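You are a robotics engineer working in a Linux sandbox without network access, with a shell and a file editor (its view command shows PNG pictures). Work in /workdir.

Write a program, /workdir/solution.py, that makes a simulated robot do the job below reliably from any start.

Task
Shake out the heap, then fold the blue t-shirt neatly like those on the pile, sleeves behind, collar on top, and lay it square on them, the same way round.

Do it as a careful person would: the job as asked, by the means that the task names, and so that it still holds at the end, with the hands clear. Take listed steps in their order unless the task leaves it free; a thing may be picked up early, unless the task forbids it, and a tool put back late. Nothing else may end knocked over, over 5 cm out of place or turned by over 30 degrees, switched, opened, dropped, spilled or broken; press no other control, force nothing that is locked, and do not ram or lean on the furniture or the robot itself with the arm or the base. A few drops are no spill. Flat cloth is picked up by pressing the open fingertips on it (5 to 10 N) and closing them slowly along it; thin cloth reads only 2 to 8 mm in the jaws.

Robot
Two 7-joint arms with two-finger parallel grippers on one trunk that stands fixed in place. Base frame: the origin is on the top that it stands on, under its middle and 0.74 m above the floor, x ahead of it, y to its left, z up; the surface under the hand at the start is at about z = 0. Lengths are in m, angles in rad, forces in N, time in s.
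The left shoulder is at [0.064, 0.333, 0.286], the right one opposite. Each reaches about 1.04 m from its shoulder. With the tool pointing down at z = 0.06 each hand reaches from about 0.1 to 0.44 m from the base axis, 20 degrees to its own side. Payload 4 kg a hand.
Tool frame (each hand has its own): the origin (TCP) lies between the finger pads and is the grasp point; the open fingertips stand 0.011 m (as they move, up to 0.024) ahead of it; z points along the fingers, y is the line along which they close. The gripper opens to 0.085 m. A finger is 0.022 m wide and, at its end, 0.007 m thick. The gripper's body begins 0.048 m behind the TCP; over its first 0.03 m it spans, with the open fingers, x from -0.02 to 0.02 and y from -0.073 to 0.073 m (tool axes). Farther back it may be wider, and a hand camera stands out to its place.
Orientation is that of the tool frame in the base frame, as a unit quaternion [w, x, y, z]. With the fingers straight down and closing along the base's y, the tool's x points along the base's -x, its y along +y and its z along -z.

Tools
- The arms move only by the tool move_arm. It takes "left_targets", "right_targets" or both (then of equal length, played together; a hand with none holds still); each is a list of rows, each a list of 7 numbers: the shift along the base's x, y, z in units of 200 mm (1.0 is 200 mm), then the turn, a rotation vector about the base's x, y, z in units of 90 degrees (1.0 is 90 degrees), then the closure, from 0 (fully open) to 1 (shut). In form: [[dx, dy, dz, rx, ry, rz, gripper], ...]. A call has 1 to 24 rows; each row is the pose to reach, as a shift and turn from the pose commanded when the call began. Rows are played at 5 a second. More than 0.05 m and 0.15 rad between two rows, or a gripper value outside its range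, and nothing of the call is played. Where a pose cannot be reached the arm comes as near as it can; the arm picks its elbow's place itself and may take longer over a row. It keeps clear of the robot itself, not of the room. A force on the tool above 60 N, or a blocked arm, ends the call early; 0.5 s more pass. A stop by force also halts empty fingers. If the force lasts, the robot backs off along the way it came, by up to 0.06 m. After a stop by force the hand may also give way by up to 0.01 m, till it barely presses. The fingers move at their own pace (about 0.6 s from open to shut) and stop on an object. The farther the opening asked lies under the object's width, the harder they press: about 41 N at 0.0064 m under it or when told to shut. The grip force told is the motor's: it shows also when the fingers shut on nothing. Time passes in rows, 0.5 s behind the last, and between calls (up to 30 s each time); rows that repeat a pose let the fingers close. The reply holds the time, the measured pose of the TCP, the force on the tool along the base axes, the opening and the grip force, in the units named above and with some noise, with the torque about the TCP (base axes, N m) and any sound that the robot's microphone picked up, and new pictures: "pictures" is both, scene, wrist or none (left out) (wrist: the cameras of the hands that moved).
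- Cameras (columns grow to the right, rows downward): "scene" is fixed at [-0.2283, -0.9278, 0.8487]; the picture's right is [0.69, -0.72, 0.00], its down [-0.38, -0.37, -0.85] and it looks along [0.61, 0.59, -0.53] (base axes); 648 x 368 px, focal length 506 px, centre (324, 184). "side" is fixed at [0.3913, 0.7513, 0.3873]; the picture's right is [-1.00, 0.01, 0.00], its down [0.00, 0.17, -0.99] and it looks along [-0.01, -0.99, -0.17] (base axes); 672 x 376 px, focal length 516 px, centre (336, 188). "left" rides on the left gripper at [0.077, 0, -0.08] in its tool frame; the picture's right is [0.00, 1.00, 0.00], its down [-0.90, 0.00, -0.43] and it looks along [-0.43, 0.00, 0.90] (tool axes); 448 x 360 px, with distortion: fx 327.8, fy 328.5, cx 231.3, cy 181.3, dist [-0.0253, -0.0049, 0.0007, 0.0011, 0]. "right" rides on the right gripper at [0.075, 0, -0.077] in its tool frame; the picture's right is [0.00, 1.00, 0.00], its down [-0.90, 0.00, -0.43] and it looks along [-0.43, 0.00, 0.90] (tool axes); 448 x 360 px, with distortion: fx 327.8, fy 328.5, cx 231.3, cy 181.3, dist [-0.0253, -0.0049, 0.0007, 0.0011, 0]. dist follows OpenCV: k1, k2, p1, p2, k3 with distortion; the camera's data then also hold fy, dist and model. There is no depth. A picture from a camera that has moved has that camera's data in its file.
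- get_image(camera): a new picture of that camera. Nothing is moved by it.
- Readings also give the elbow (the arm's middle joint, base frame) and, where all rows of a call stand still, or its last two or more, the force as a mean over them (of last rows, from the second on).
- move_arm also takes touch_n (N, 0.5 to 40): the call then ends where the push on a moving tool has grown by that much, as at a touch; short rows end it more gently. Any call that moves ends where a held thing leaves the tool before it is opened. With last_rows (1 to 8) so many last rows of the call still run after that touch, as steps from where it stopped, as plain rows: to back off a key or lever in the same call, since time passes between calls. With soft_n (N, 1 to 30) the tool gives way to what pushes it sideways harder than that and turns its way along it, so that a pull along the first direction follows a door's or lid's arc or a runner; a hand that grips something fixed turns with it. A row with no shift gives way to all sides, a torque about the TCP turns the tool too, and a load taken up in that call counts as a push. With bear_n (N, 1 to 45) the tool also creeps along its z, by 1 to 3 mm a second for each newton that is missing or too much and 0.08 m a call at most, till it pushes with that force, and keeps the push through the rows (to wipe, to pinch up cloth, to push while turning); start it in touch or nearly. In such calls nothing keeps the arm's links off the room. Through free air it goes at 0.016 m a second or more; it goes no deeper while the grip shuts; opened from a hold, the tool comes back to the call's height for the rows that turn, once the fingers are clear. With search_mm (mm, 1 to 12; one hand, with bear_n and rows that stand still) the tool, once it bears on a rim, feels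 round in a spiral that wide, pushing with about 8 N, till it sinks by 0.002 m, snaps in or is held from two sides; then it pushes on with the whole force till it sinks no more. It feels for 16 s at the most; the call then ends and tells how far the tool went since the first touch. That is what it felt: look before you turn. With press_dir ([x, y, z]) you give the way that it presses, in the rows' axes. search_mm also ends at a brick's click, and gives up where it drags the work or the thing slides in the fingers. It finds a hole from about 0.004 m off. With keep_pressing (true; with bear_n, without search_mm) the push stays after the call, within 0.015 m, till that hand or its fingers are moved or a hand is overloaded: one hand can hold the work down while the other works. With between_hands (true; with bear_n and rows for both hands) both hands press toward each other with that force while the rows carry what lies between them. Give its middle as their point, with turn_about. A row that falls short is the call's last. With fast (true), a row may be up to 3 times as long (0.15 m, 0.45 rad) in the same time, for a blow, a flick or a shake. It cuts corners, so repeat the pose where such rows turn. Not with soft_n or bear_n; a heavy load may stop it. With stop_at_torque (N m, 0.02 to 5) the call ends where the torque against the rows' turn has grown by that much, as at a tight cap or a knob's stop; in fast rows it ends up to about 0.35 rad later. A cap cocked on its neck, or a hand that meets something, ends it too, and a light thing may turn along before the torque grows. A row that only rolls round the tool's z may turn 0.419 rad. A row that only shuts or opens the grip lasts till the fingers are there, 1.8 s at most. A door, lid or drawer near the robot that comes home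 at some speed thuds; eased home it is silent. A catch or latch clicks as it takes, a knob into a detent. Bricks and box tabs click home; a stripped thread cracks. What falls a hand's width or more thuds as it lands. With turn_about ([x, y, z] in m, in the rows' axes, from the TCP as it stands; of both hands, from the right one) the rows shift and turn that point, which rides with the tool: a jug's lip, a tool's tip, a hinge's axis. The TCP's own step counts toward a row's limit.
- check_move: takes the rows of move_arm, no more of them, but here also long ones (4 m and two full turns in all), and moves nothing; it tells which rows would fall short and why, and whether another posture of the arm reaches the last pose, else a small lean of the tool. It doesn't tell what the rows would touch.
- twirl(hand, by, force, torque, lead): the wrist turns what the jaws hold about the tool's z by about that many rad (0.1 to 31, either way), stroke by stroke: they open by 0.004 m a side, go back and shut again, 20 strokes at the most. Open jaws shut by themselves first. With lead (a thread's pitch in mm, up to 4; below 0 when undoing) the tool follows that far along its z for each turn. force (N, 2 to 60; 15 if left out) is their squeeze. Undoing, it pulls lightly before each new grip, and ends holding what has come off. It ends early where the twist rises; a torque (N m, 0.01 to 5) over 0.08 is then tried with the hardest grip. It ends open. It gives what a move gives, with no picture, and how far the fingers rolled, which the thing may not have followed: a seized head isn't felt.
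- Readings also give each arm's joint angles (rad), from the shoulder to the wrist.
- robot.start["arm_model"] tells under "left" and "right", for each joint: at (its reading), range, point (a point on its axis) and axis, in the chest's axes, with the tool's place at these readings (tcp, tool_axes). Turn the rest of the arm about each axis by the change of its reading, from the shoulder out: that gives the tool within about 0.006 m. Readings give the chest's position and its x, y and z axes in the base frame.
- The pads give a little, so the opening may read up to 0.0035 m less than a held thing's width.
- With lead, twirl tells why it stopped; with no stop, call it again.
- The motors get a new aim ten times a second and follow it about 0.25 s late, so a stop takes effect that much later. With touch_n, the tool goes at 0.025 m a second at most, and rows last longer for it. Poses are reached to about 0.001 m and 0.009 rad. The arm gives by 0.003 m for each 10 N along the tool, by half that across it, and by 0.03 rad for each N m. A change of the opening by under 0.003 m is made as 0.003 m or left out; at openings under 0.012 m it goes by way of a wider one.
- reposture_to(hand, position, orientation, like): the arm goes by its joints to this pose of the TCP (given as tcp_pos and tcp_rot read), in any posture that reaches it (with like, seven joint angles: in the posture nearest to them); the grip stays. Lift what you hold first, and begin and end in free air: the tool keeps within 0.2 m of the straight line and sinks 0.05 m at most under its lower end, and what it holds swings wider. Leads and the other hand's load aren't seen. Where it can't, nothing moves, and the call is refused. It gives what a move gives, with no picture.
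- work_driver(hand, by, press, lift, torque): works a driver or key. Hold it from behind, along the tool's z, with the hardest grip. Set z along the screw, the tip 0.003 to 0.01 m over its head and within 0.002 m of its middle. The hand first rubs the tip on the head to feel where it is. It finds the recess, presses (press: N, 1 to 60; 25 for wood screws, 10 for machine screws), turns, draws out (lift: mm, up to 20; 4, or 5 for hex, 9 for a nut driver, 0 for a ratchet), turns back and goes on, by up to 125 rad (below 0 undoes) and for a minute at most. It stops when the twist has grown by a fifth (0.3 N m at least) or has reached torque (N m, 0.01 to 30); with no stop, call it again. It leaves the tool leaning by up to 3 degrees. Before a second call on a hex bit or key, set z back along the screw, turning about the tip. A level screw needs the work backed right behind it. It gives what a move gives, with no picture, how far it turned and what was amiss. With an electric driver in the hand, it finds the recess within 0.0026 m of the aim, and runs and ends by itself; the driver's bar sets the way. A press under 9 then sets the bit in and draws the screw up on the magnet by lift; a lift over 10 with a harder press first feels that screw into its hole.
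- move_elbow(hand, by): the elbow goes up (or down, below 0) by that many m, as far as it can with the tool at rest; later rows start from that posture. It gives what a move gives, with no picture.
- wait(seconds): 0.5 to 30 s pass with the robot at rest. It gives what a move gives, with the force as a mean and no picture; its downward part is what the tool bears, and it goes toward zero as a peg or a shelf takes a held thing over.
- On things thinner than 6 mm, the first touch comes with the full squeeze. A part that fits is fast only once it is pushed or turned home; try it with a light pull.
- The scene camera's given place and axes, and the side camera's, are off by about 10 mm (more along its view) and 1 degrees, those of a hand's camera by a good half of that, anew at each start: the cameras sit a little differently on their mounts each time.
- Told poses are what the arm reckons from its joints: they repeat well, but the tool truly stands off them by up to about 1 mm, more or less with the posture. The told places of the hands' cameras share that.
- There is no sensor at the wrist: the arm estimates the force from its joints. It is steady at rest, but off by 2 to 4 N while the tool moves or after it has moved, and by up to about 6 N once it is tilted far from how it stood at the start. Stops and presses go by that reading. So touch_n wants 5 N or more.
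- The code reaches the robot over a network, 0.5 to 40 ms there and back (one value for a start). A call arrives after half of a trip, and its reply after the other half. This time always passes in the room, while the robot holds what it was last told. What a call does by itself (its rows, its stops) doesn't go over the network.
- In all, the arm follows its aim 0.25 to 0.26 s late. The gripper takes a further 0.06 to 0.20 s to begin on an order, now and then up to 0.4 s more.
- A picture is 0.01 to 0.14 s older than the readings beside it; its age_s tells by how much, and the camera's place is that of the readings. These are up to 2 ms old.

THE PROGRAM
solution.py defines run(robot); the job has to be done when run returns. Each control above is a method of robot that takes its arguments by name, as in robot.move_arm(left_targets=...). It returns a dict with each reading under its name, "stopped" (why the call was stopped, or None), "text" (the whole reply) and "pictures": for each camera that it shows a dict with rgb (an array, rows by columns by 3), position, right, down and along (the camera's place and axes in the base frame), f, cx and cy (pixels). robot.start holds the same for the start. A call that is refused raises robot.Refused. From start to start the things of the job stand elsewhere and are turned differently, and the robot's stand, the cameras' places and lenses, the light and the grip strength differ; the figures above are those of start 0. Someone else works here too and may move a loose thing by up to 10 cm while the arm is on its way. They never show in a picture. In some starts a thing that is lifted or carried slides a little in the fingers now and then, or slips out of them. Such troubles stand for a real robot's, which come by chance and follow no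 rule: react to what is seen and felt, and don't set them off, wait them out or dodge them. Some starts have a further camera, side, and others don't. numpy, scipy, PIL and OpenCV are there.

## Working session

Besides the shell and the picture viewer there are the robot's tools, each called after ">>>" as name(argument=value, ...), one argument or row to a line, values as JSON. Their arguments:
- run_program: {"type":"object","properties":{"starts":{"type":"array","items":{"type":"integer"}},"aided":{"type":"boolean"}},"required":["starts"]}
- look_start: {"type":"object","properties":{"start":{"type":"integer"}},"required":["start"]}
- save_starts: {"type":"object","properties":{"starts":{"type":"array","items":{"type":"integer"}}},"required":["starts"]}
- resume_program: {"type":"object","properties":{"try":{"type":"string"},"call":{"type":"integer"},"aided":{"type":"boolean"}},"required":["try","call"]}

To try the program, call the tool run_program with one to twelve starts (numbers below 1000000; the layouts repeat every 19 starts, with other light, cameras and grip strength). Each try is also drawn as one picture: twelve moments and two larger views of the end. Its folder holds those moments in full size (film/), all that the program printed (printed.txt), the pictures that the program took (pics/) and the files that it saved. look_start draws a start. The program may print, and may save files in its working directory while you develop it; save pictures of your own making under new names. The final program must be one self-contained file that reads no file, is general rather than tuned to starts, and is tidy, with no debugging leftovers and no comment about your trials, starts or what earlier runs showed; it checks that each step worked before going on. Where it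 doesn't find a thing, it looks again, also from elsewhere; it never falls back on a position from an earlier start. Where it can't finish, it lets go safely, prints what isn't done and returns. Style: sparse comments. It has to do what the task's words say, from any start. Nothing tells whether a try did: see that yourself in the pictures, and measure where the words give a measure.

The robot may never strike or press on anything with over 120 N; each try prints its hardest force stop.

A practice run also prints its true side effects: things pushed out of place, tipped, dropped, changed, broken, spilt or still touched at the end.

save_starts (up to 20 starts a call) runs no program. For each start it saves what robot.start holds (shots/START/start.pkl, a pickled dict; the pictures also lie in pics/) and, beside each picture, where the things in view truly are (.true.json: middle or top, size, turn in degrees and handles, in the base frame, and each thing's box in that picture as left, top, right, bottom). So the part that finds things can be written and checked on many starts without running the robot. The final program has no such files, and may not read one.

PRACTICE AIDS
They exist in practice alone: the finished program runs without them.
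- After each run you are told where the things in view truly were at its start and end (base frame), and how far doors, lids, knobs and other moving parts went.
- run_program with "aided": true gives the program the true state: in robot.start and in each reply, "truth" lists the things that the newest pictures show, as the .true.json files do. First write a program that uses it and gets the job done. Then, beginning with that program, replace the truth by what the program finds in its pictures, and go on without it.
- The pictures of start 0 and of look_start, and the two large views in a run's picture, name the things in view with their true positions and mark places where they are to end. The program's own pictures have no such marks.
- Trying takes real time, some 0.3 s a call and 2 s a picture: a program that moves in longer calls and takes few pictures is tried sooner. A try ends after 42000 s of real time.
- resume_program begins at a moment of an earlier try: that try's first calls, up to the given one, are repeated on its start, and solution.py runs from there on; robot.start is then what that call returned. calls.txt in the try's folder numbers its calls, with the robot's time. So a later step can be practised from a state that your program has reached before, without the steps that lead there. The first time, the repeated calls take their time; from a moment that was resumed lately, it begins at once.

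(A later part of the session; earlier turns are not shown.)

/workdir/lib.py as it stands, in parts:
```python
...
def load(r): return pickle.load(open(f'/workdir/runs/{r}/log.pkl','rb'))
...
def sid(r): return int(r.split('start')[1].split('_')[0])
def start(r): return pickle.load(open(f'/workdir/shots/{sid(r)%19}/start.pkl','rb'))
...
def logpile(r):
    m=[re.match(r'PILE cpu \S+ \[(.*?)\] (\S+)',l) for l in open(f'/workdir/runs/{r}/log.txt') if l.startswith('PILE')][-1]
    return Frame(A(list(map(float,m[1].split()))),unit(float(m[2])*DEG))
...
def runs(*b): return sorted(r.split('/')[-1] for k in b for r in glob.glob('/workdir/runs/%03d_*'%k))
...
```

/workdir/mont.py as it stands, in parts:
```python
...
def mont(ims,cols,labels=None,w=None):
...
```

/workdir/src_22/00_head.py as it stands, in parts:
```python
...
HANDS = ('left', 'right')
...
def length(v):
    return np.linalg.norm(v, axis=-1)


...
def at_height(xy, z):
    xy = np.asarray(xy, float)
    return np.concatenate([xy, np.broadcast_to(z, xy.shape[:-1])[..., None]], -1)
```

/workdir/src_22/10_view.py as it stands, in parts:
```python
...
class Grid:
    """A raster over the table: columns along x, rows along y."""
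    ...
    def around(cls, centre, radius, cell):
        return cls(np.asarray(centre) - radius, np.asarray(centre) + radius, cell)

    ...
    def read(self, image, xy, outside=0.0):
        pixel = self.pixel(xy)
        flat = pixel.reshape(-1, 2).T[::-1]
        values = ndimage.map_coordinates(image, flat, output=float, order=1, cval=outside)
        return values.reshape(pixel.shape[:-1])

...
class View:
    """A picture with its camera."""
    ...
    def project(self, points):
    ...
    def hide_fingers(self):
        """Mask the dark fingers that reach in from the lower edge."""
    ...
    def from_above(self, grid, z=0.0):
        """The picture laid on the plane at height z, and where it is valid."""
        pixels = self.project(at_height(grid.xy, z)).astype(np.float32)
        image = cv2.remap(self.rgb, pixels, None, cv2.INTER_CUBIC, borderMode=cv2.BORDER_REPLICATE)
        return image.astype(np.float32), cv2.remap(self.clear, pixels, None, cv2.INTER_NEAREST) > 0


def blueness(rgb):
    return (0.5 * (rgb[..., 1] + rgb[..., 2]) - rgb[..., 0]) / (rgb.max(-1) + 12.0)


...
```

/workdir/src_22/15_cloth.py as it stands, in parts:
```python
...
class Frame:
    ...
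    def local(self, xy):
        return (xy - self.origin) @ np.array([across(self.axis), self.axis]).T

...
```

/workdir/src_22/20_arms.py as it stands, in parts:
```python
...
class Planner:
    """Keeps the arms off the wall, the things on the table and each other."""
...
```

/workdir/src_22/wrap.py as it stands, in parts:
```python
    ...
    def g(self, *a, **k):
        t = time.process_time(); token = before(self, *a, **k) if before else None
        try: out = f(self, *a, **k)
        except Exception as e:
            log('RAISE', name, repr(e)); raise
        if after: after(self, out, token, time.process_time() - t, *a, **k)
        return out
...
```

```bash
cd /workdir && cut -c1-260 runs/022_start612/log.txt | head -70
```

```text
#1 t=5.8 reposture r0 5.8s/14 | r [ 0.381 -0.257  0.37 ] F[0 1 1] w0.0851 q[ 0.4  0.   0.2  1.6 -0.   1.5  2.9] 
#2 t=9.0 move_arm r12 3.2s/9 | l [0.053 0.103 0.433] F[ 0  0 -1] w0.0000 q[ 1.   0.  -0.6  1.5  0.   1.9 -0. ] | r [ 0.262 -0.027  0.451] F[ 1 -2 -1] w0.0851 q[ 0.8  0.2 -0.1  1.2 -0.1  1.8  2.2] 
#4 t=13.0 move_arm r17 4.0s/12 | l [0.053 0.103 0.433] F[1 0 0] w0.0000 q[ 1.   0.  -0.6  1.5  0.   1.9 -0. ] | r [ 0.311 -0.044  0.451] F[0 0 0] w0.0851 q[ 0.8 -0.1 -0.1  1.5  0.   1.4 -0.1] 
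FIT PILE_OUTLINE [ 0.353 -0.475] -60.2 0.52
#6 t=16.8 move_arm r15 3.8s/13 | l [0.053 0.103 0.433] F[0 0 0] w0.0000 q[ 1.   0.  -0.6  1.5  0.   1.9 -0. ] | r [ 0.718 -0.5    0.371] F[ 1  0 -1] w0.0851 q[-0.3  0.8  0.1  0.5 -0.1  1.6  2.1] 
FIT PILE_OUTLINE [ 0.353 -0.475] -60.2 0.52
#8 t=19.9 move_arm r11 3.1s/10 | l [0.053 0.103 0.433] F[1 0 0] w0.0000 q[ 1.   0.  -0.6  1.5  0.   1.9 -0. ] | r [ 0.254 -0.577  0.371] F[1 0 1] w0.0851 q[-0.9  0.2  0.3  1.5 -0.2  1.7  2.5] 
FIT PILE_OUTLINE [ 0.027 -0.499] 135.4 0.30
FIT PILE_OUTLINE [ 0.348 -0.478] 33.1 0.67
SURVEY cpu 0.8 [ 0.348 -0.478] 33.1 [ 0.105 -0.638] (array([0.707, 0.707]), np.float64(0.444)) []
#10 t=21.5 move_arm r3 1.6s/4 | l [0.053 0.103 0.433] F[0 0 0] w0.0000 q[ 1.   0.  -0.6  1.5  0.   1.9 -0. ] | r [ 0.34  -0.507  0.331] F[ 0  0 -1] w0.0851 q[-0.7  0.2  0.1  1.7 -0.3  1.5  2.2] 
#12 t=25.3 move_arm r16 3.8s/9 | l [0.053 0.103 0.433] F[1 0 0] w0.0000 q[ 1.   0.  -0.6  1.5  0.   1.9 -0. ] | r [ 0.324 -0.455  0.25 ] F[2 0 0] w0.0851 q[-1.1 -0.2 -0.6  2.2 -0.   0.8 -0.3] 
#14 t=29.3 move_arm r16 4.0s/10 | l [0.053 0.103 0.433] F[1 0 0] w0.0000 q[ 1.   0.  -0.6  1.5  0.   1.9 -0. ] | r [ 0.346 -0.544  0.251] F[0 1 2] w0.0851 q[-1.1  0.4 -0.5  1.6  0.1  1.4 -2.4] 
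FIT PILE_OUTLINE None 0.00
FIT PILE_OUTLINE [ 0.348 -0.483] 34.3 1.00
PILE cpu 0.3 [ 0.348 -0.483] 34.3 0.04222062445369863 [ 0.002  0.002 -0.001  0.002 -0.004 -0.   ]
PLACES cpu 3.8 [-15.  10.] [('16.0', '[ 0.154 -0.196] 45.0'), ('19.6', '[ 0.24  -0.276] 75.0'), ('20.2', '[ 0.34  -0.246] 105.0'), ('20.5', '[ 0.32  -0.282] 90.0')]
#16 t=35.9 move_arm r6 6.6s/16 | l [0.053 0.103 0.433] F[1 0 0] w0.0000 q[ 1.   0.  -0.6  1.5  0.   1.9 -0. ] | r [ 0.137 -0.63   0.29 ] F[0 1 1] w0.0851 q[-1.3  0.1 -0.3  1.9  0.3  1.3 -2. ] 
#18 t=40.4 move_arm r16 4.5s/13 | l [0.053 0.103 0.433] F[0 0 0] w0.0000 q[ 1.   0.  -0.6  1.5  0.   1.9 -0. ] | r [ 0.083 -0.616  0.29 ] F[ 3  0 -2] w0.0851 q[-0.9 -0.2  0.7  2.1 -0.1  1.   0.8] 
#20 t=43.1 move_arm r10 2.7s/7 | l [0.053 0.103 0.433] F[1 0 0] w0.0000 q[ 1.   0.  -0.6  1.5  0.   1.9 -0. ] | r [ 0.039 -0.678  0.451] F[ 1  1 -1] w0.0851 q[-0.9  0.2  1.   1.3 -0.2  1.8  2.4] 
#22 t=46.1 move_arm r7 3.0s/10 | l [0.053 0.103 0.433] F[1 0 0] w0.0000 q[ 1.   0.  -0.6  1.5  0.   1.9 -0. ] | r [ 0.218 -0.448  0.45 ] F[ 0 -1 -1] w0.0851 q[-0.5 -0.2 -0.3  1.6  0.3  1.8  0.6] 
#24 t=48.5 move_arm r5 2.4s/6 | l [0.053 0.103 0.433] F[0 0 0] w0.0000 q[ 1.   0.  -0.6  1.5  0.   1.9 -0. ] | r [ 0.058 -0.553  0.371] F[1 1 1] w0.0851 q[-0.8 -0.1  0.8  1.7  0.1  1.7  2. ] 
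#26 t=51.6 move_arm r8 3.1s/10 | l [0.053 0.103 0.433] F[1 0 0] w0.0000 q[ 1.   0.  -0.6  1.5  0.   1.9 -0. ] | r [ 0.336 -0.717  0.371] F[ 0  1 -1] w0.0851 q[-0.5  0.6  0.6  0.9  0.   1.9  1.8] 
RAISE see_shirt Mishap('the shirt is not to be seen whole')
ACTION down
#30 t=55.0 move_arm r10 3.4s/10 | l [0.053 0.103 0.433] F[0 0 0] w0.0000 q[ 1.   0.  -0.6  1.5  0.   1.9 -0. ] | r [-0.071 -0.711  0.35 ] F[-1  1  0] w0.0851 q[-1.6  0.4  0.7  1.3 -0.4  1.8  2.8] 
#32 t=58.9 move_arm r16 3.9s/11 | l [0.053 0.103 0.433] F[1 0 0] w0.0000 q[ 1.   0.  -0.6  1.5  0.   1.9 -0. ] | r [-0.046 -0.664  0.29 ] F[ 2 -1 -1] w0.0851 q[-1.4 -0.1  0.6  2.  -0.1  0.9  0.4] 
#34 t=61.3 move_arm r8 2.4s/7 | l [0.053 0.103 0.433] F[0 0 0] w0.0000 q[ 1.   0.  -0.6  1.5  0.   1.9 -0. ] | r [-0.205 -0.802  0.451] F[0 0 1] w0.0851 q[-1.8  0.6  0.7  0.7 -0.4  1.9 -0.3] 
#36 t=64.5 move_arm r11 3.2s/9 | l [0.053 0.103 0.433] F[0 0 0] w0.0000 q[ 1.   0.  -0.6  1.5  0.   1.9 -0. ] | r [ 0.005 -0.628  0.451] F[ 0 -1  0] w0.0851 q[-1.1 -0.2  0.4  1.6  0.2  1.5 -2.6] 
#37 t=65.3 move_arm r1 0.8s/2 | l [0.053 0.103 0.433] F[1 0 0] w0.0000 q[ 1.   0.  -0.6  1.5  0.   1.9 -0. ] | r [ 0.018 -0.609  0.451] F[ 0 -2  0] w0.0851 q[-1.2 -0.2  0.2  1.6  0.3  1.6 -2.8] 
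#39 t=70.4 move_arm r22 5.1s/15 | l [0.053 0.103 0.433] F[ 1  1 -1] w0.0000 q[ 1.   0.  -0.6  1.5  0.   1.9 -0. ] | r [-0.048 -0.692  0.451] F[1 2 1] w0.0851 q[-1.1  0.2  0.6  1.3  0.2  1.7  0.5] 
#41 t=72.3 move_arm r5 1.9s/6 | l [0.053 0.103 0.433] F[1 0 0] w0.0000 q[ 1.   0.  -0.6  1.5  0.   1.9 -0. ] | r [-0.043 -0.658  0.451] F[ 1 -1  1] w0.0851 q[-1.3  0.1  0.6  1.3  0.   1.8  1.1] 
RAISE see_shirt Mishap('the shirt is not to be seen whole')
ACTION down_2
#45 t=74.0 move_arm r5 1.7s/4 | l [0.053 0.103 0.433] F[1 1 0] w0.0000 q[ 1.   0.  -0.6  1.5  0.   1.9 -0. ] | r [-0.166 -0.771  0.351] F[ 3  2 -2] w0.0851 q[-1.8  0.4  0.7  1.3 -0.6  1.6  1.7] 
#47 t=77.3 move_arm r13 3.3s/11 | l [0.053 0.103 0.433] F[1 0 0] w0.0000 q[ 1.   0.  -0.6  1.5  0.   1.9 -0. ] | r [-0.123 -0.781  0.302] F[1 0 2] w0.0851 q[-1.1  0.4  1.1  1.6 -0.3  1.1 -0.3] 
#48 t=80.8 reposture r0 3.5s/9 | r [-0.123 -0.781  0.302] F[ 1  1 -1] w0.0851 q[-1.8  0.3  0.1  1.6  0.2  1.  -0.7] 
#49 t=82.7 move_arm r3 1.9s/6 | l [0.053 0.103 0.433] F[0 0 0] w0.0000 q[ 1.   0.  -0.6  1.5  0.   1.9 -0. ] | r [-0.115 -0.783  0.29 ] F[0 1 0] w0.0851 q[-1.7  0.3  0.2  1.6  0.2  1.1 -1.2] 
#51 t=87.0 move_arm r18 4.3s/14 | l [0.053 0.103 0.433] F[1 0 0] w0.0000 q[ 1.   0.  -0.6  1.5  0.   1.9 -0. ] | r [-0.224 -0.615  0.45 ] F[ 2 -1 -3] w0.0851 q[-2.1  0.1  0.6  1.4 -0.4  1.6 -2.5] 
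#53 t=92.3 move_arm r23 5.3s/17 | l [0.053 0.103 0.433] F[-3  0  2] w0.0000 q[ 1.   0.  -0.6  1.5  0.   1.9 -0. ] | r [ 0.116 -0.657  0.451] F[0 0 0] w0.0851 q[-1.2  0.1 -0.1  1.4  0.4  1.7 -1. ] 
#55 t=94.3 move_arm r3 2.0s/6 | l [0.053 0.103 0.433] F[-3  0  2] w0.0000 q[ 1.   0.  -0.6  1.5  0.   1.9 -0. ] | r [ 0.02  -0.721  0.45 ] F[1 0 0] w0.0851 q[-1.4  0.1 -0.1  1.4  0.4  1.6 -0.7] 
#57 t=96.0 move_arm r4 1.7s/4 | l [0.053 0.103 0.433] F[-3  0  2] w0.0000 q[ 1.   0.  -0.6  1.5  0.   1.9 -0. ] | r [-0.137 -0.754  0.45 ] F[ 4  2 -2] w0.0851 q[-2.1  0.2  0.2  1.3 -0.3  1.4  0.2] 
RAISE see_shirt Mishap('the shirt is not to be seen whole')
ACTION down_3
#61 t=98.1 move_arm r3 2.1s/6 | l [0.053 0.103 0.433] F[-3  0  2] w0.0000 q[ 1.   0.  -0.6  1.5  0.   1.9 -0. ] | r [-0.16 -0.79  0.35] F[ 1  0 -1] w0.0851 q[-1.9  0.3  0.2  1.5 -0.   1.1 -0. ] 
#63 t=101.9 move_arm r16 3.8s/12 | l [0.053 0.103 0.433] F[-2  0  2] w0.0000 q[ 1.   0.  -0.6  1.5  0.   1.9 -0. ] | r [-0.206 -0.815  0.291] F[ 2  0 -1] w0.0851 q[-2.3  0.8 -0.2  0.8 -0.1  1.7  2.1] 
#65 t=104.9 move_arm r8 3.0s/9 | l [0.053 0.103 0.433] F[-3  0  2] w0.0000 q[ 1.   0.  -0.6  1.5  0.   1.9 -0. ] | r [ 0.071 -0.722  0.45 ] F[0 0 1] w0.0851 q[-1.5  0.2 -0.4  1.2  0.5  1.8  2. ] 
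#67 t=108.3 move_arm r10 3.4s/10 | l [0.053 0.103 0.433] F[-3  0  2] w0.0000 q[ 1.   0.  -0.6  1.5  0.   1.9 -0. ] | r [-0.026 -0.725  0.45 ] F[ 2  0 -2] w0.0851 q[-2.1  0.1 -0.1  1.4 -0.3  1.5  1.7] 
#69 t=111.0 move_arm r6 2.7s/7 | l [0.053 0.103 0.433] F[-3  0  2] w0.0000 q[ 1.   0.  -0.6  1.5  0.   1.9 -0. ] | r [ 0.167 -0.559  0.451] F[ 1 -1 -1] w0.0851 q[-1.9 -0.4 -0.5  1.7 -0.1  1.6  1.6] 
#70 t=115.4 reposture r0 4.4s/14 | r [ 0.167 -0.558  0.451] F[ 2 -1 -1] w0.0851 q[-0.7 -0.3  0.1  1.7  0.2  1.6  1.1] 
#71 t=116.6 move_arm r3 1.2s/3 | l [0.053 0.103 0.433] F[-3  0  2] w0.0000 q[ 1.   0.  -0.6  1.5  0.   1.9 -0. ] | r [ 0.178 -0.432  0.45 ] F[2 0 0] w0.0851 q[-0.6 -0.4 -0.3  1.7  0.3  1.8  0.9] 
#73 t=121.3 move_arm r15 4.7s/13 | l [0.053 0.103 0.433] F[-2  0  1] w0.0000 q[ 1.   0.  -0.6  1.5  0.   1.9 -0. ] | r [-0.347 -0.6    0.384] F[2 0 0] w0.0851 q[-2.1  0.5  1.   1.1 -0.5  1.8  2.8] 
#74 t=125.2 reposture r0 3.9s/11 | r [-0.347 -0.601  0.383] F[ 0  1 -2] w0.0851 q[-2.6  0.4  0.   1.1 -0.1  1.7  2.5] 
#75 t=127.4 move_arm r4 2.2s/6 | l [0.053 0.103 0.433] F[-2  0  1] w0.0000 q[ 1.   0.  -0.6  1.5  0.   1.9 -0. ] | r [-0.472 -0.469  0.371] F[ 2  1 -2] w0.0851 q[-2.9  0.7  0.1  0.6 -0.1  1.9  2.7] 
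RAISE see_shirt Mishap('the shirt is not to be seen whole')
ACTION down_4
#79 t=130.5 move_arm r11 3.1s/8 | l [0.053 0.103 0.433] F[-2  0  1] w0.0000 q[ 1.   0.  -0.6  1.5  0.   1.9 -0. ] | r [-0.196 -0.827  0.291] F[ 2  0 -2] w0.0851 q[-2.2  0.7  0.   0.9 -0.3  1.6  1.9] 
#81 t=135.1 move_arm r16 4.6s/12 | l [0.053 0.103 0.433] F[-2  0  1] w0.0000 q[ 1.   0.  -0.6  1.5  0.   1.9 -0. ] | r [-0.144 -0.812  0.29 ] F[ 0 -1 -1] w0.0851 q[-1.5  0.4  0.5  1.6 -0.1  1.  -0.3] 
#83 t=137.8 move_arm r10 2.7s/8 | l [0.053 0.103 0.433] F[-2  0  1] w0.0000 q[ 1.   0.  -0.6  1.5  0.   1.9 -0. ] | r [-0.402 -0.613  0.436] F[ 2  0 -1] w0.0851 q[-2.5  0.6  0.7  0.7 -0.8  2.  -0.7] 
#84 t=140.1 reposture r0 2.3s/6 | r [-0.402 -0.613  0.436] F[ 1  1 -3] w0.0851 q[-2.8  0.6  0.   0.7 -0.4  1.9 -0.9] 
#85 t=140.8 move_arm r1 0.7s/2 | l [0.053 0.103 0.433] F[-2  0  1] w0.0000 q[ 1.   0.  -0.6  1.5  0.   1.9 -0. ] | r [-0.419 -0.586  0.45 ] F[ 3  1 -2] w0.0851 q[-2.9  0.6  0.1  0.6 -0.4  1.9 -1. ] 
#87 t=142.6 move_arm r5 1.8s/5 | l [0.053 0.103 0.433] F[-2  0  1] w0.0000 q[ 1.   0.  -0.6  1.5  0.   1.9 -0. ] | r [-0.243 -0.505  0.45 ] F[ 0 -2  1] w0.0851 q[-2.6 -0.1  0.1  1.5 -0.   1.4 -1. ] 
#89 t=147.1 move_arm r17 4.5s/11 | l [0.053 0.103 0.433] F[-2  0  1] w0.0000 q[ 1.   0.  -0.6  1.5  0.   1.9 -0. ] | r [-0.314 -0.468  0.45 ] F[ 3  1 -1] w0.0851 q[-2.8  0.2  0.3  1.2 -0.4  1.8  1.7] 
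#91 t=150.3 move_arm r9 3.2s/10 | l [0.053 0.103 0.433] F[-2  0  1] w0.0000 q[ 1.   0.  -0.6  1.5  0.   1.9 -0. ] | r [ 0.001 -0.655  0.371] F[0 1 0] w0.0851 q[-2.   0.  -0.1  1.6 -0.1  1.5  1.3] 
RAISE see_shirt Mishap('the shirt is not to be seen whole')
ACTION down_5
#95 t=153.2 move_arm r7 2.9s/7 | l [0.053 0.103 0.433] F[-2  0  1] w0.0000 q[ 1.   0.  -0.6  1.5  0.   1.9 -0. ] | r [-0.245 -0.847  0.351] F[ 1  0 -4] w0.0851 q[-2.3  0.8 -0.   0.6 -0.3  1.8  1.7] 
#97 t=158.2 move_arm r17 5.0s/13 | l [0.053 0.103 0.433] F[-2  0  1] w0.0000 q[ 1.   0.  -0.6  1.5  0.   1.9 -0. ] | r [-0.19  -0.853  0.29 ] F[1 0 1] w0.0851 q[-1.5  0.6  0.6  1.2 -0.1  1.2 -0.8] 
#99 t=162.5 move_arm r18 4.3s/10 | l [0.053 0.103 0.433] F[-2  0  1] w0.0000 q[ 1.   0.  -0.6  1.5  0.   1.9 -0. ] | r [-0.242 -0.537  0.45 ] F[ 1 -1 -3] w0.0851 q[-1.8  0.1  1.2  1.4 -0.5  1.7 -2.3] 
#101 t=165.1 move_arm r9 2.6s/7 | l [0.048 0.099 0.437] F[-2  0  0] w0.0000 q[ 1.   0.  -0.6  1.5 -0.   1.9  0.1] | r [-0.22  -0.583  0.454] F[ 2  0 -1] w0.0851 q[-2.   0.3  0.9  1.1 -0.4  2.  -1.2] 
```

```bash
cd /workdir && cat lib.py show.py mont.py ed.py
```

```text
import os,sys,pickle,glob,re,time
exec(''.join(open(f).read() for f in sorted(glob.glob('/workdir/src/[0-5]*.py'))))
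from mont import mont
A=np.array; np.set_printoptions(precision=3,suppress=True,linewidth=220)
def load(r): return pickle.load(open(f'/workdir/runs/{r}/log.pkl','rb'))
def calls(r): return pickle.load(open(f'/workdir/runs/{r}/calls.pkl','rb'))
def sid(r): return int(r.split('start')[1].split('_')[0])
def start(r): return pickle.load(open(f'/workdir/shots/{sid(r)%19}/start.pkl','rb'))
def mount(r):
    if r[:3] in('014','015') and os.path.exists('/workdir/mounts2.pkl'): return pickle.load(open('/workdir/mounts2.pkl','rb')).get(r,np.zeros(6))
    if '016'<=r[:3]<='021': return mount('015'+r[3:])
    if r.startswith('012'): return pickle.load(open('/workdir/mounts.pkl','rb'))[r]
    m=[l for l in open(f'/workdir/runs/{r}/log.txt') if l.startswith(('SEEN','PILE'))]
    return np.append(A(list(map(float,re.findall(r'\[([^\[\]]*)\]',m[-1])[-1].split()))) if m else np.zeros(6),0)[:6]
def views(r,name,L=None): return [View(l['pic']).correct(mount(r)).hide_fingers() for l in L or load(r) if l['name']==name and l['cam']=='right']
def shirt(L,name): return [t for l in L if l['name']==name for t in l['truth'] or [] if t['name']=='blue t-shirt'][0]
def logpile(r):
    m=[re.match(r'PILE cpu \S+ \[(.*?)\] (\S+)',l) for l in open(f'/workdir/runs/{r}/log.txt') if l.startswith('PILE')][-1]
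    return Frame(A(list(map(float,m[1].split()))),unit(float(m[2])*DEG))
def pile(L,r=None):
    if not any(l['truth'] for l in L): return logpile(r)
    p=max([t for l in L for t in l['truth'] or [] if t['name']=='folded blue t-shirt'][:4],key=lambda t:t['centre'][2]); return Frame(A(p['centre'][:2]),unit((p['yaw']+90)*DEG))
def runs(*b): return sorted(r.split('/')[-1] for k in b for r in glob.glob('/workdir/runs/%03d_*'%k))
WALLS=pickle.load(open('/workdir/walls.pkl','rb'))
import sys,pickle
exec(open('/workdir/src/00_head.py').read()+open('/workdir/src/10_view.py').read())
from mont import mont
def load(r): return pickle.load(open(f'/workdir/runs/{r}/log.pkl','rb'))
def top(L,name,c=None,rad=.27,size=300):
    S=[l for l in L if l['name']==name and l['cam']=='right']
    if not S: return np.zeros((size,size,3),'u1')
    if c is None:
        t=[t for l in S for t in l['truth'] or [] if t['name']=='blue t-shirt']; c=t[0]['centre'][:2] if t else (.35,0)
    g=Grid.around(c,rad,2*rad/size); im=np.zeros(g.shape+(3,),'f4')
    for l in S[::-1]:
        a,ok=View(l['pic']).hide_fingers().from_above(g,.005); im[ok]=a[ok]
    return np.ascontiguousarray(np.clip(im,0,255).astype('u1').transpose(1,0,2)[::-1,::-1,::-1][:size,:size])
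def table(runs,names,out='v/a.png',size=270,rads={}):
    ims=[];lab=[]
    for r in runs:
        L=load(r)
        for n in names: ims.append(top(L,n,rad=rads.get(n,.27),size=size)); lab.append(r[9:]+' '+n)
    cv2.imwrite(out,mont(ims,len(names),lab))
def cams(runs,picks,out='v/a.png',w=1900):
    rows=[]
    for r in runs:
        L=load(r); row=[]
        for name,cam in picks:
            c=[l for l in L if l['name']==name and l['cam']==cam]
            if c: row.append(c[0]['pic']['rgb'][:360,:,::-1])
        rows.append(np.hstack(row))
    cv2.imwrite(out,mont(rows,1,runs,w=w))
def crops(runs,picks,out='v/a.png',size=300,rad=.17):
    ims=[];lab=[]
    for r in runs:
        L=load(r)
        for name,cam in picks:
            c=[l for l in L if l['name']==name and l['cam']==cam]; im=np.zeros((size,size,3),'u1')
            t=[t for t in (c[0]['truth'] or []) if t['name']=='blue t-shirt'] if c else []
            if t:
                v=View(c[0]['pic']); p=np.array(t[0]['centre']); p[2]=max(p[2],.06); q=v.project(p); R=rad*v.focal[0]/np.linalg.norm(p-v.position); k=size/2/R
                im=cv2.warpAffine(v.rgb[:,:,::-1].copy(),np.array([[k,0,size/2-k*q[0]],[0,k,size/2-k*q[1]]]),(size,size),flags=cv2.INTER_CUBIC)
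            ims.append(im); lab.append(r[9:]+' '+name)
    cv2.imwrite(out,mont(ims,len(picks),lab))
import cv2,numpy as np,sys
def mont(ims,cols,labels=None,w=None):
    h=max(i.shape[0] for i in ims); W=max(i.shape[1] for i in ims)
    rows=(len(ims)+cols-1)//cols
    o=np.zeros((rows*h,cols*W,3),np.uint8)
    for k,i in enumerate(ims):
        r,c=divmod(k,cols)
        if i.ndim==2: i=cv2.cvtColor(i,cv2.COLOR_GRAY2BGR)
        o[r*h:r*h+i.shape[0],c*W:c*W+i.shape[1]]=i
        if labels: cv2.putText(o,str(labels[k]),(c*W+4,r*h+16),0,0.55,(0,0,255),2)
    if w: o=cv2.resize(o,(w,int(o.shape[0]*w/o.shape[1])),interpolation=cv2.INTER_AREA)
    return o
if __name__=='__main__':
    import os
    out=sys.argv[1]; cols=int(sys.argv[2]); fs=sys.argv[3:]
    cv2.imwrite(out,mont([cv2.imread(f) for f in fs],cols,[os.path.basename(f)[:-4] for f in fs]))
def sub(f,a,b,cnt=1):
    s=open(f).read(); assert a in s,(f,a); open(f,'w').write(s.replace(a,b) if cnt==0 else s.replace(a,b,cnt))
def between(f,a,b,new):
    s=open(f).read(); i=s.index(a); j=s.index(b,i) if b else len(s); open(f,'w').write(s[:i]+new+s[j:])
H,V,C,R,E,T,J=('src/%s.py'%n for n in('00_head','10_view','15_cloth','20_arms','30_eye','40_tracks','50_job'))
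```

```bash
cd /workdir && cat > t50.py <<'EOF'
exec(open('lib.py').read())
r='022_start612'; L=load(r)
ims=[l['pic']['rgb'][:,:,::-1] for l in L if l['cam']=='right'][:12]
cv2.imwrite('v/a.png',mont(ims,4,[l['name']+str(l['n']) for l in L if l['cam']=='right'][:12],w=1600))
EOF
python3 t50.py; ls runs/022_start612 runs/022_start612/pics | head -30
```

```text
runs/022_start612:
calls.pkl
calls.txt
film
film.png
log.pkl
log.txt
pics
printed.txt
solution.py

runs/022_start612/pics:
000_left.json
000_left.png
000_right.json
000_right.png
000_scene.json
000_scene.png
000_side.json
000_side.png
004_right.json
004_right.png
007_right.json
007_right.png
009_right.json
009_right.png
012_right.json
012_right.png
014_right.json
014_right.png
```

View /workdir/v/a.png

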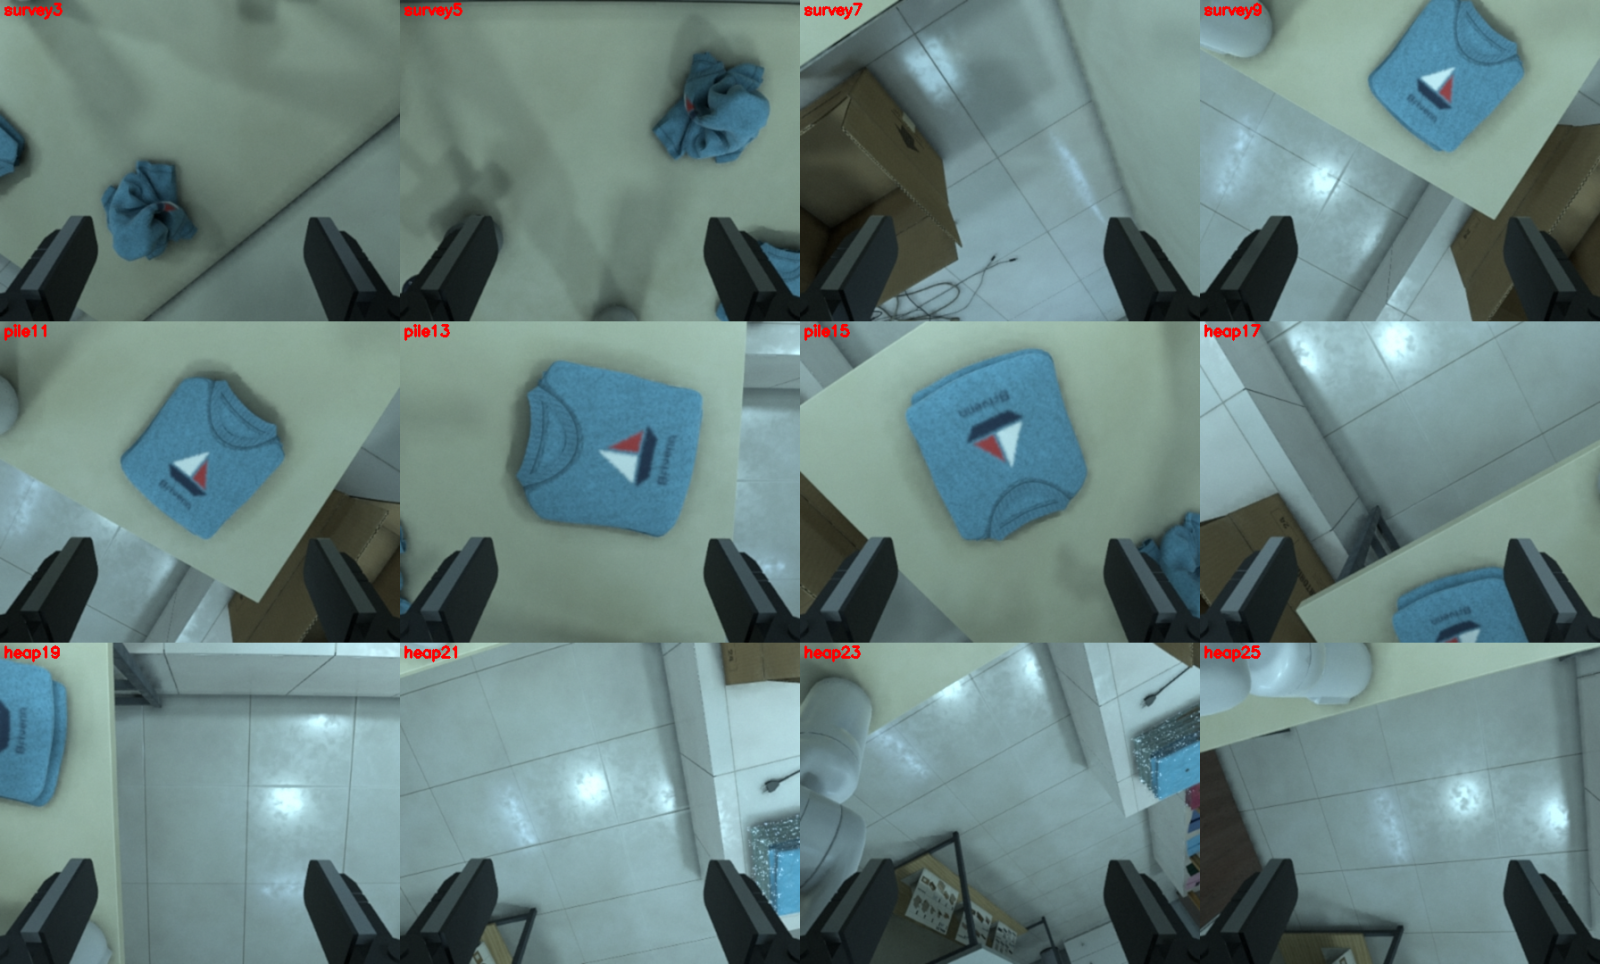

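```bash
cd /workdir && cat > t51.py <<'EOF'
exec(open('lib.py').read())
for r in runs(12,13,14,15,22):
    try: L=load(r); P=logpile(r)
    except Exception as e: print(r,'-'); continue
    S=[l for l in L if l['cam']=='right' and l['name']=='pile'][:3]
    out=[]
    for l in S:
        v=View(l['pic']).hide_fingers(); g=Grid.around(P.origin,.25,.002); im,ok=v.from_above(g,.03)
        loc=np.abs(P.local(g.xy)); ins=ok&(loc<[.06,.07]).all(-1); ring=ok&((loc>[.1,.11]).any(-1))&((loc<[.13,.14]).all(-1))
        b=blueness(cv2.GaussianBlur(im,(0,0),.6))
        out.append('%s %.2f(%.2f) | %s %.2f(%.2f)'%(np.median(im[ins],0).astype(int),np.median(b[ins]),np.percentile(b[ins],25),np.median(im[ring],0).astype(int),np.median(b[ring]),np.percentile(b[ring],97)))
    print(r,sid(r)%19,out[0] if out else '')
EOF
python3 t51.py
```

```text
012_start195 -
012_start198 -
012_start200 -
012_start202 -
012_start205 -
012_start208 -
012_start210 -
012_start216 -
012_start251 -
012_start456 -
012_start475 -
012_start494 -
013_start201 11 [ 73 101 119] 0.28(0.28) | [141 133 119] -0.09(-0.08)
013_start206 16 [ 94 130 142] 0.27(0.26) | [172 163 137] -0.12(-0.10)
013_start207 -
013_start224 15 [ 87 119 131] 0.27(0.26) | [161 151 128] -0.12(-0.11)
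013_start227 18 [ 97 133 147] 0.27(0.26) | [174 164 141] -0.12(-0.10)
013_start229 -
013_start231 3 [ 73  94 105] 0.23(0.22) | [134 119 100] -0.16(-0.15)
013_start235 7 [112 153 171] 0.27(0.27) | [205 194 169] -0.11(-0.10)
013_start238 10 [ 78 105 115] 0.26(0.25) | [149 139 115] -0.13(-0.11)
013_start240 -
013_start270 4 [106 146 159] 0.27(0.27) | [192 184 157] -0.11(-0.10)
013_start513 0 [ 80 105 115] 0.24(0.23) | [154 141 117] -0.15(-0.14)
014_start570 0 [ 79 109 123] 0.28(0.27) | [151 143 123] -0.10(-0.09)
014_start571 1 [105 142 157] 0.26(0.26) | [193 180 155] -0.12(-0.10)
014_start572 2 [ 87 120 138] 0.28(0.27) | [165 157 137] -0.10(0.10)
014_start573 3 [ 83 109 117] 0.24(0.23) | [167 152 125] -0.16(-0.15)
014_start574 4 [ 91 121 134] 0.25(0.24) | [168 154 131] -0.14(-0.12)
014_start577 7 [ 79 108 125] 0.27(0.26) | [152 142 125] -0.11(-0.10)
014_start579 9 [ 76 101 108] 0.24(0.23) | [143 130 105] -0.15(-0.13)
014_start582 12 [ 75 104 117] 0.28(0.27) | [141 135 114] -0.11(-0.10)
014_start585 15 [ 72 109 130] 0.33(0.32) | [137 141 127] -0.02(0.00)
014_start586 16 [ 76 107 121] 0.29(0.28) | [139 134 114] -0.10(-0.07)
014_start587 17 [ 85 112 122] 0.24(0.23) | [161 147 122] -0.15(-0.13)
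014_start588 18 [ 75 111 132] 0.32(0.31) | [137 137 123] -0.03(-0.02)
015_start589 0 [ 83 113 128] 0.28(0.27) | [159 151 131] -0.11(-0.09)
015_start590 1 [ 77 103 111] 0.25(0.24) | [145 134 110] -0.15(-0.13)
015_start592 3 [ 75 104 120] 0.29(0.28) | [149 143 127] -0.09(-0.07)
015_start593 4 [ 88 118 130] 0.26(0.25) | [162 149 127] -0.14(-0.13)
015_start596 7 [ 99 141 162] 0.30(0.30) | [180 175 158] -0.07(-0.05)
015_start597 8 [ 93 132 149] 0.30(0.29) | [172 167 148] -0.08(-0.06)
015_start598 9 [ 97 122 132] 0.21(0.20) | [184 161 134] -0.18(-0.17)
015_start601 12 [ 72 103 118] 0.30(0.29) | [136 133 116] -0.08(-0.06)
015_start604 15 [ 88 123 139] 0.29(0.28) | [163 157 136] -0.10(-0.08)
015_start605 16 [ 98 142 167] 0.32(0.31) | [179 179 161] -0.05(-0.03)
015_start606 17 [ 89 124 144] 0.29(0.28) | [169 161 146] -0.08(-0.07)
015_start607 18 [ 88 114 128] 0.24(0.22) | [157 140 117] -0.16(-0.15)
022_start608 0 [ 85 116 132] 0.27(0.26) | [162 153 134] -0.11(-0.09)
022_start609 1 [ 96 132 147] 0.27(0.27) | [181 172 147] -0.11(-0.10)
022_start610 2 [ 98 131 146] 0.26(0.25) | [180 167 144] -0.12(-0.11)
022_start611 3 [ 66  95 110] 0.30(0.30) | [125 124 108] -0.07(-0.05)
022_start612 4 [ 69 123 148] 0.41(0.41) | [133 160 148] 0.12(0.14)
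022_start614 6 [ 92 131 151] 0.30(0.29) | [169 165 148] -0.07(-0.06)
022_start615 7 [ 90 131 151] 0.32(0.31) | [165 166 149] -0.05(-0.04)
022_start617 9 [107 143 163] 0.27(0.26) | [192 178 158] -0.11(-0.09)
022_start620 12 [ 82 117 132] 0.30(0.29) | [154 149 129] -0.09(-0.07)
022_start623 15 [ 91 120 135] 0.25(0.24) | [170 156 133] -0.14(-0.12)
022_start626 18 [ 87 119 134] 0.27(0.26) | [151 142 121] -0.11(-0.09)
022_start633 6 [119 154 159] 0.22(0.22) | [214 195 156] -0.17(-0.16)
```

```bash
cd /workdir && cat > t52.py <<'EOF'
exec(open('lib.py').read())
ims=[];lab=[]
for k in range(19):
    s=pickle.load(open(f'shots/{k}/start.pkl','rb'))
    P=Planner(s); work=P.posts[:2,:2].mean(0)+[.26,0]
    for h in HANDS:
        v=View(s['pictures'][h]).hide_fingers(); im=v.rgb[:,:,::-1].copy()
        g=Grid.around(work,.25,.01); a,ok=v.from_above(g); ok&=length(g.xy-work)<.25
        for p in v.project(at_height(g.xy[ok],0)): cv2.circle(im,tuple(p.astype(int)),1,(0,0,255),-1)
        b=blueness(a)[ok]
        ims.append(cv2.resize(im,None,fx=.5,fy=.5)); lab.append('%d %s %d %.2f %.2f'%(k,h[0],ok.sum(),np.percentile(b,25) if len(b) else 9,np.percentile(blueness(v.rgb.astype(float))[v.clear>0],25)))
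cv2.imwrite('v/a.png',mont(ims,8,lab))
EOF
python3 t52.py
```

```text
(no output)
```

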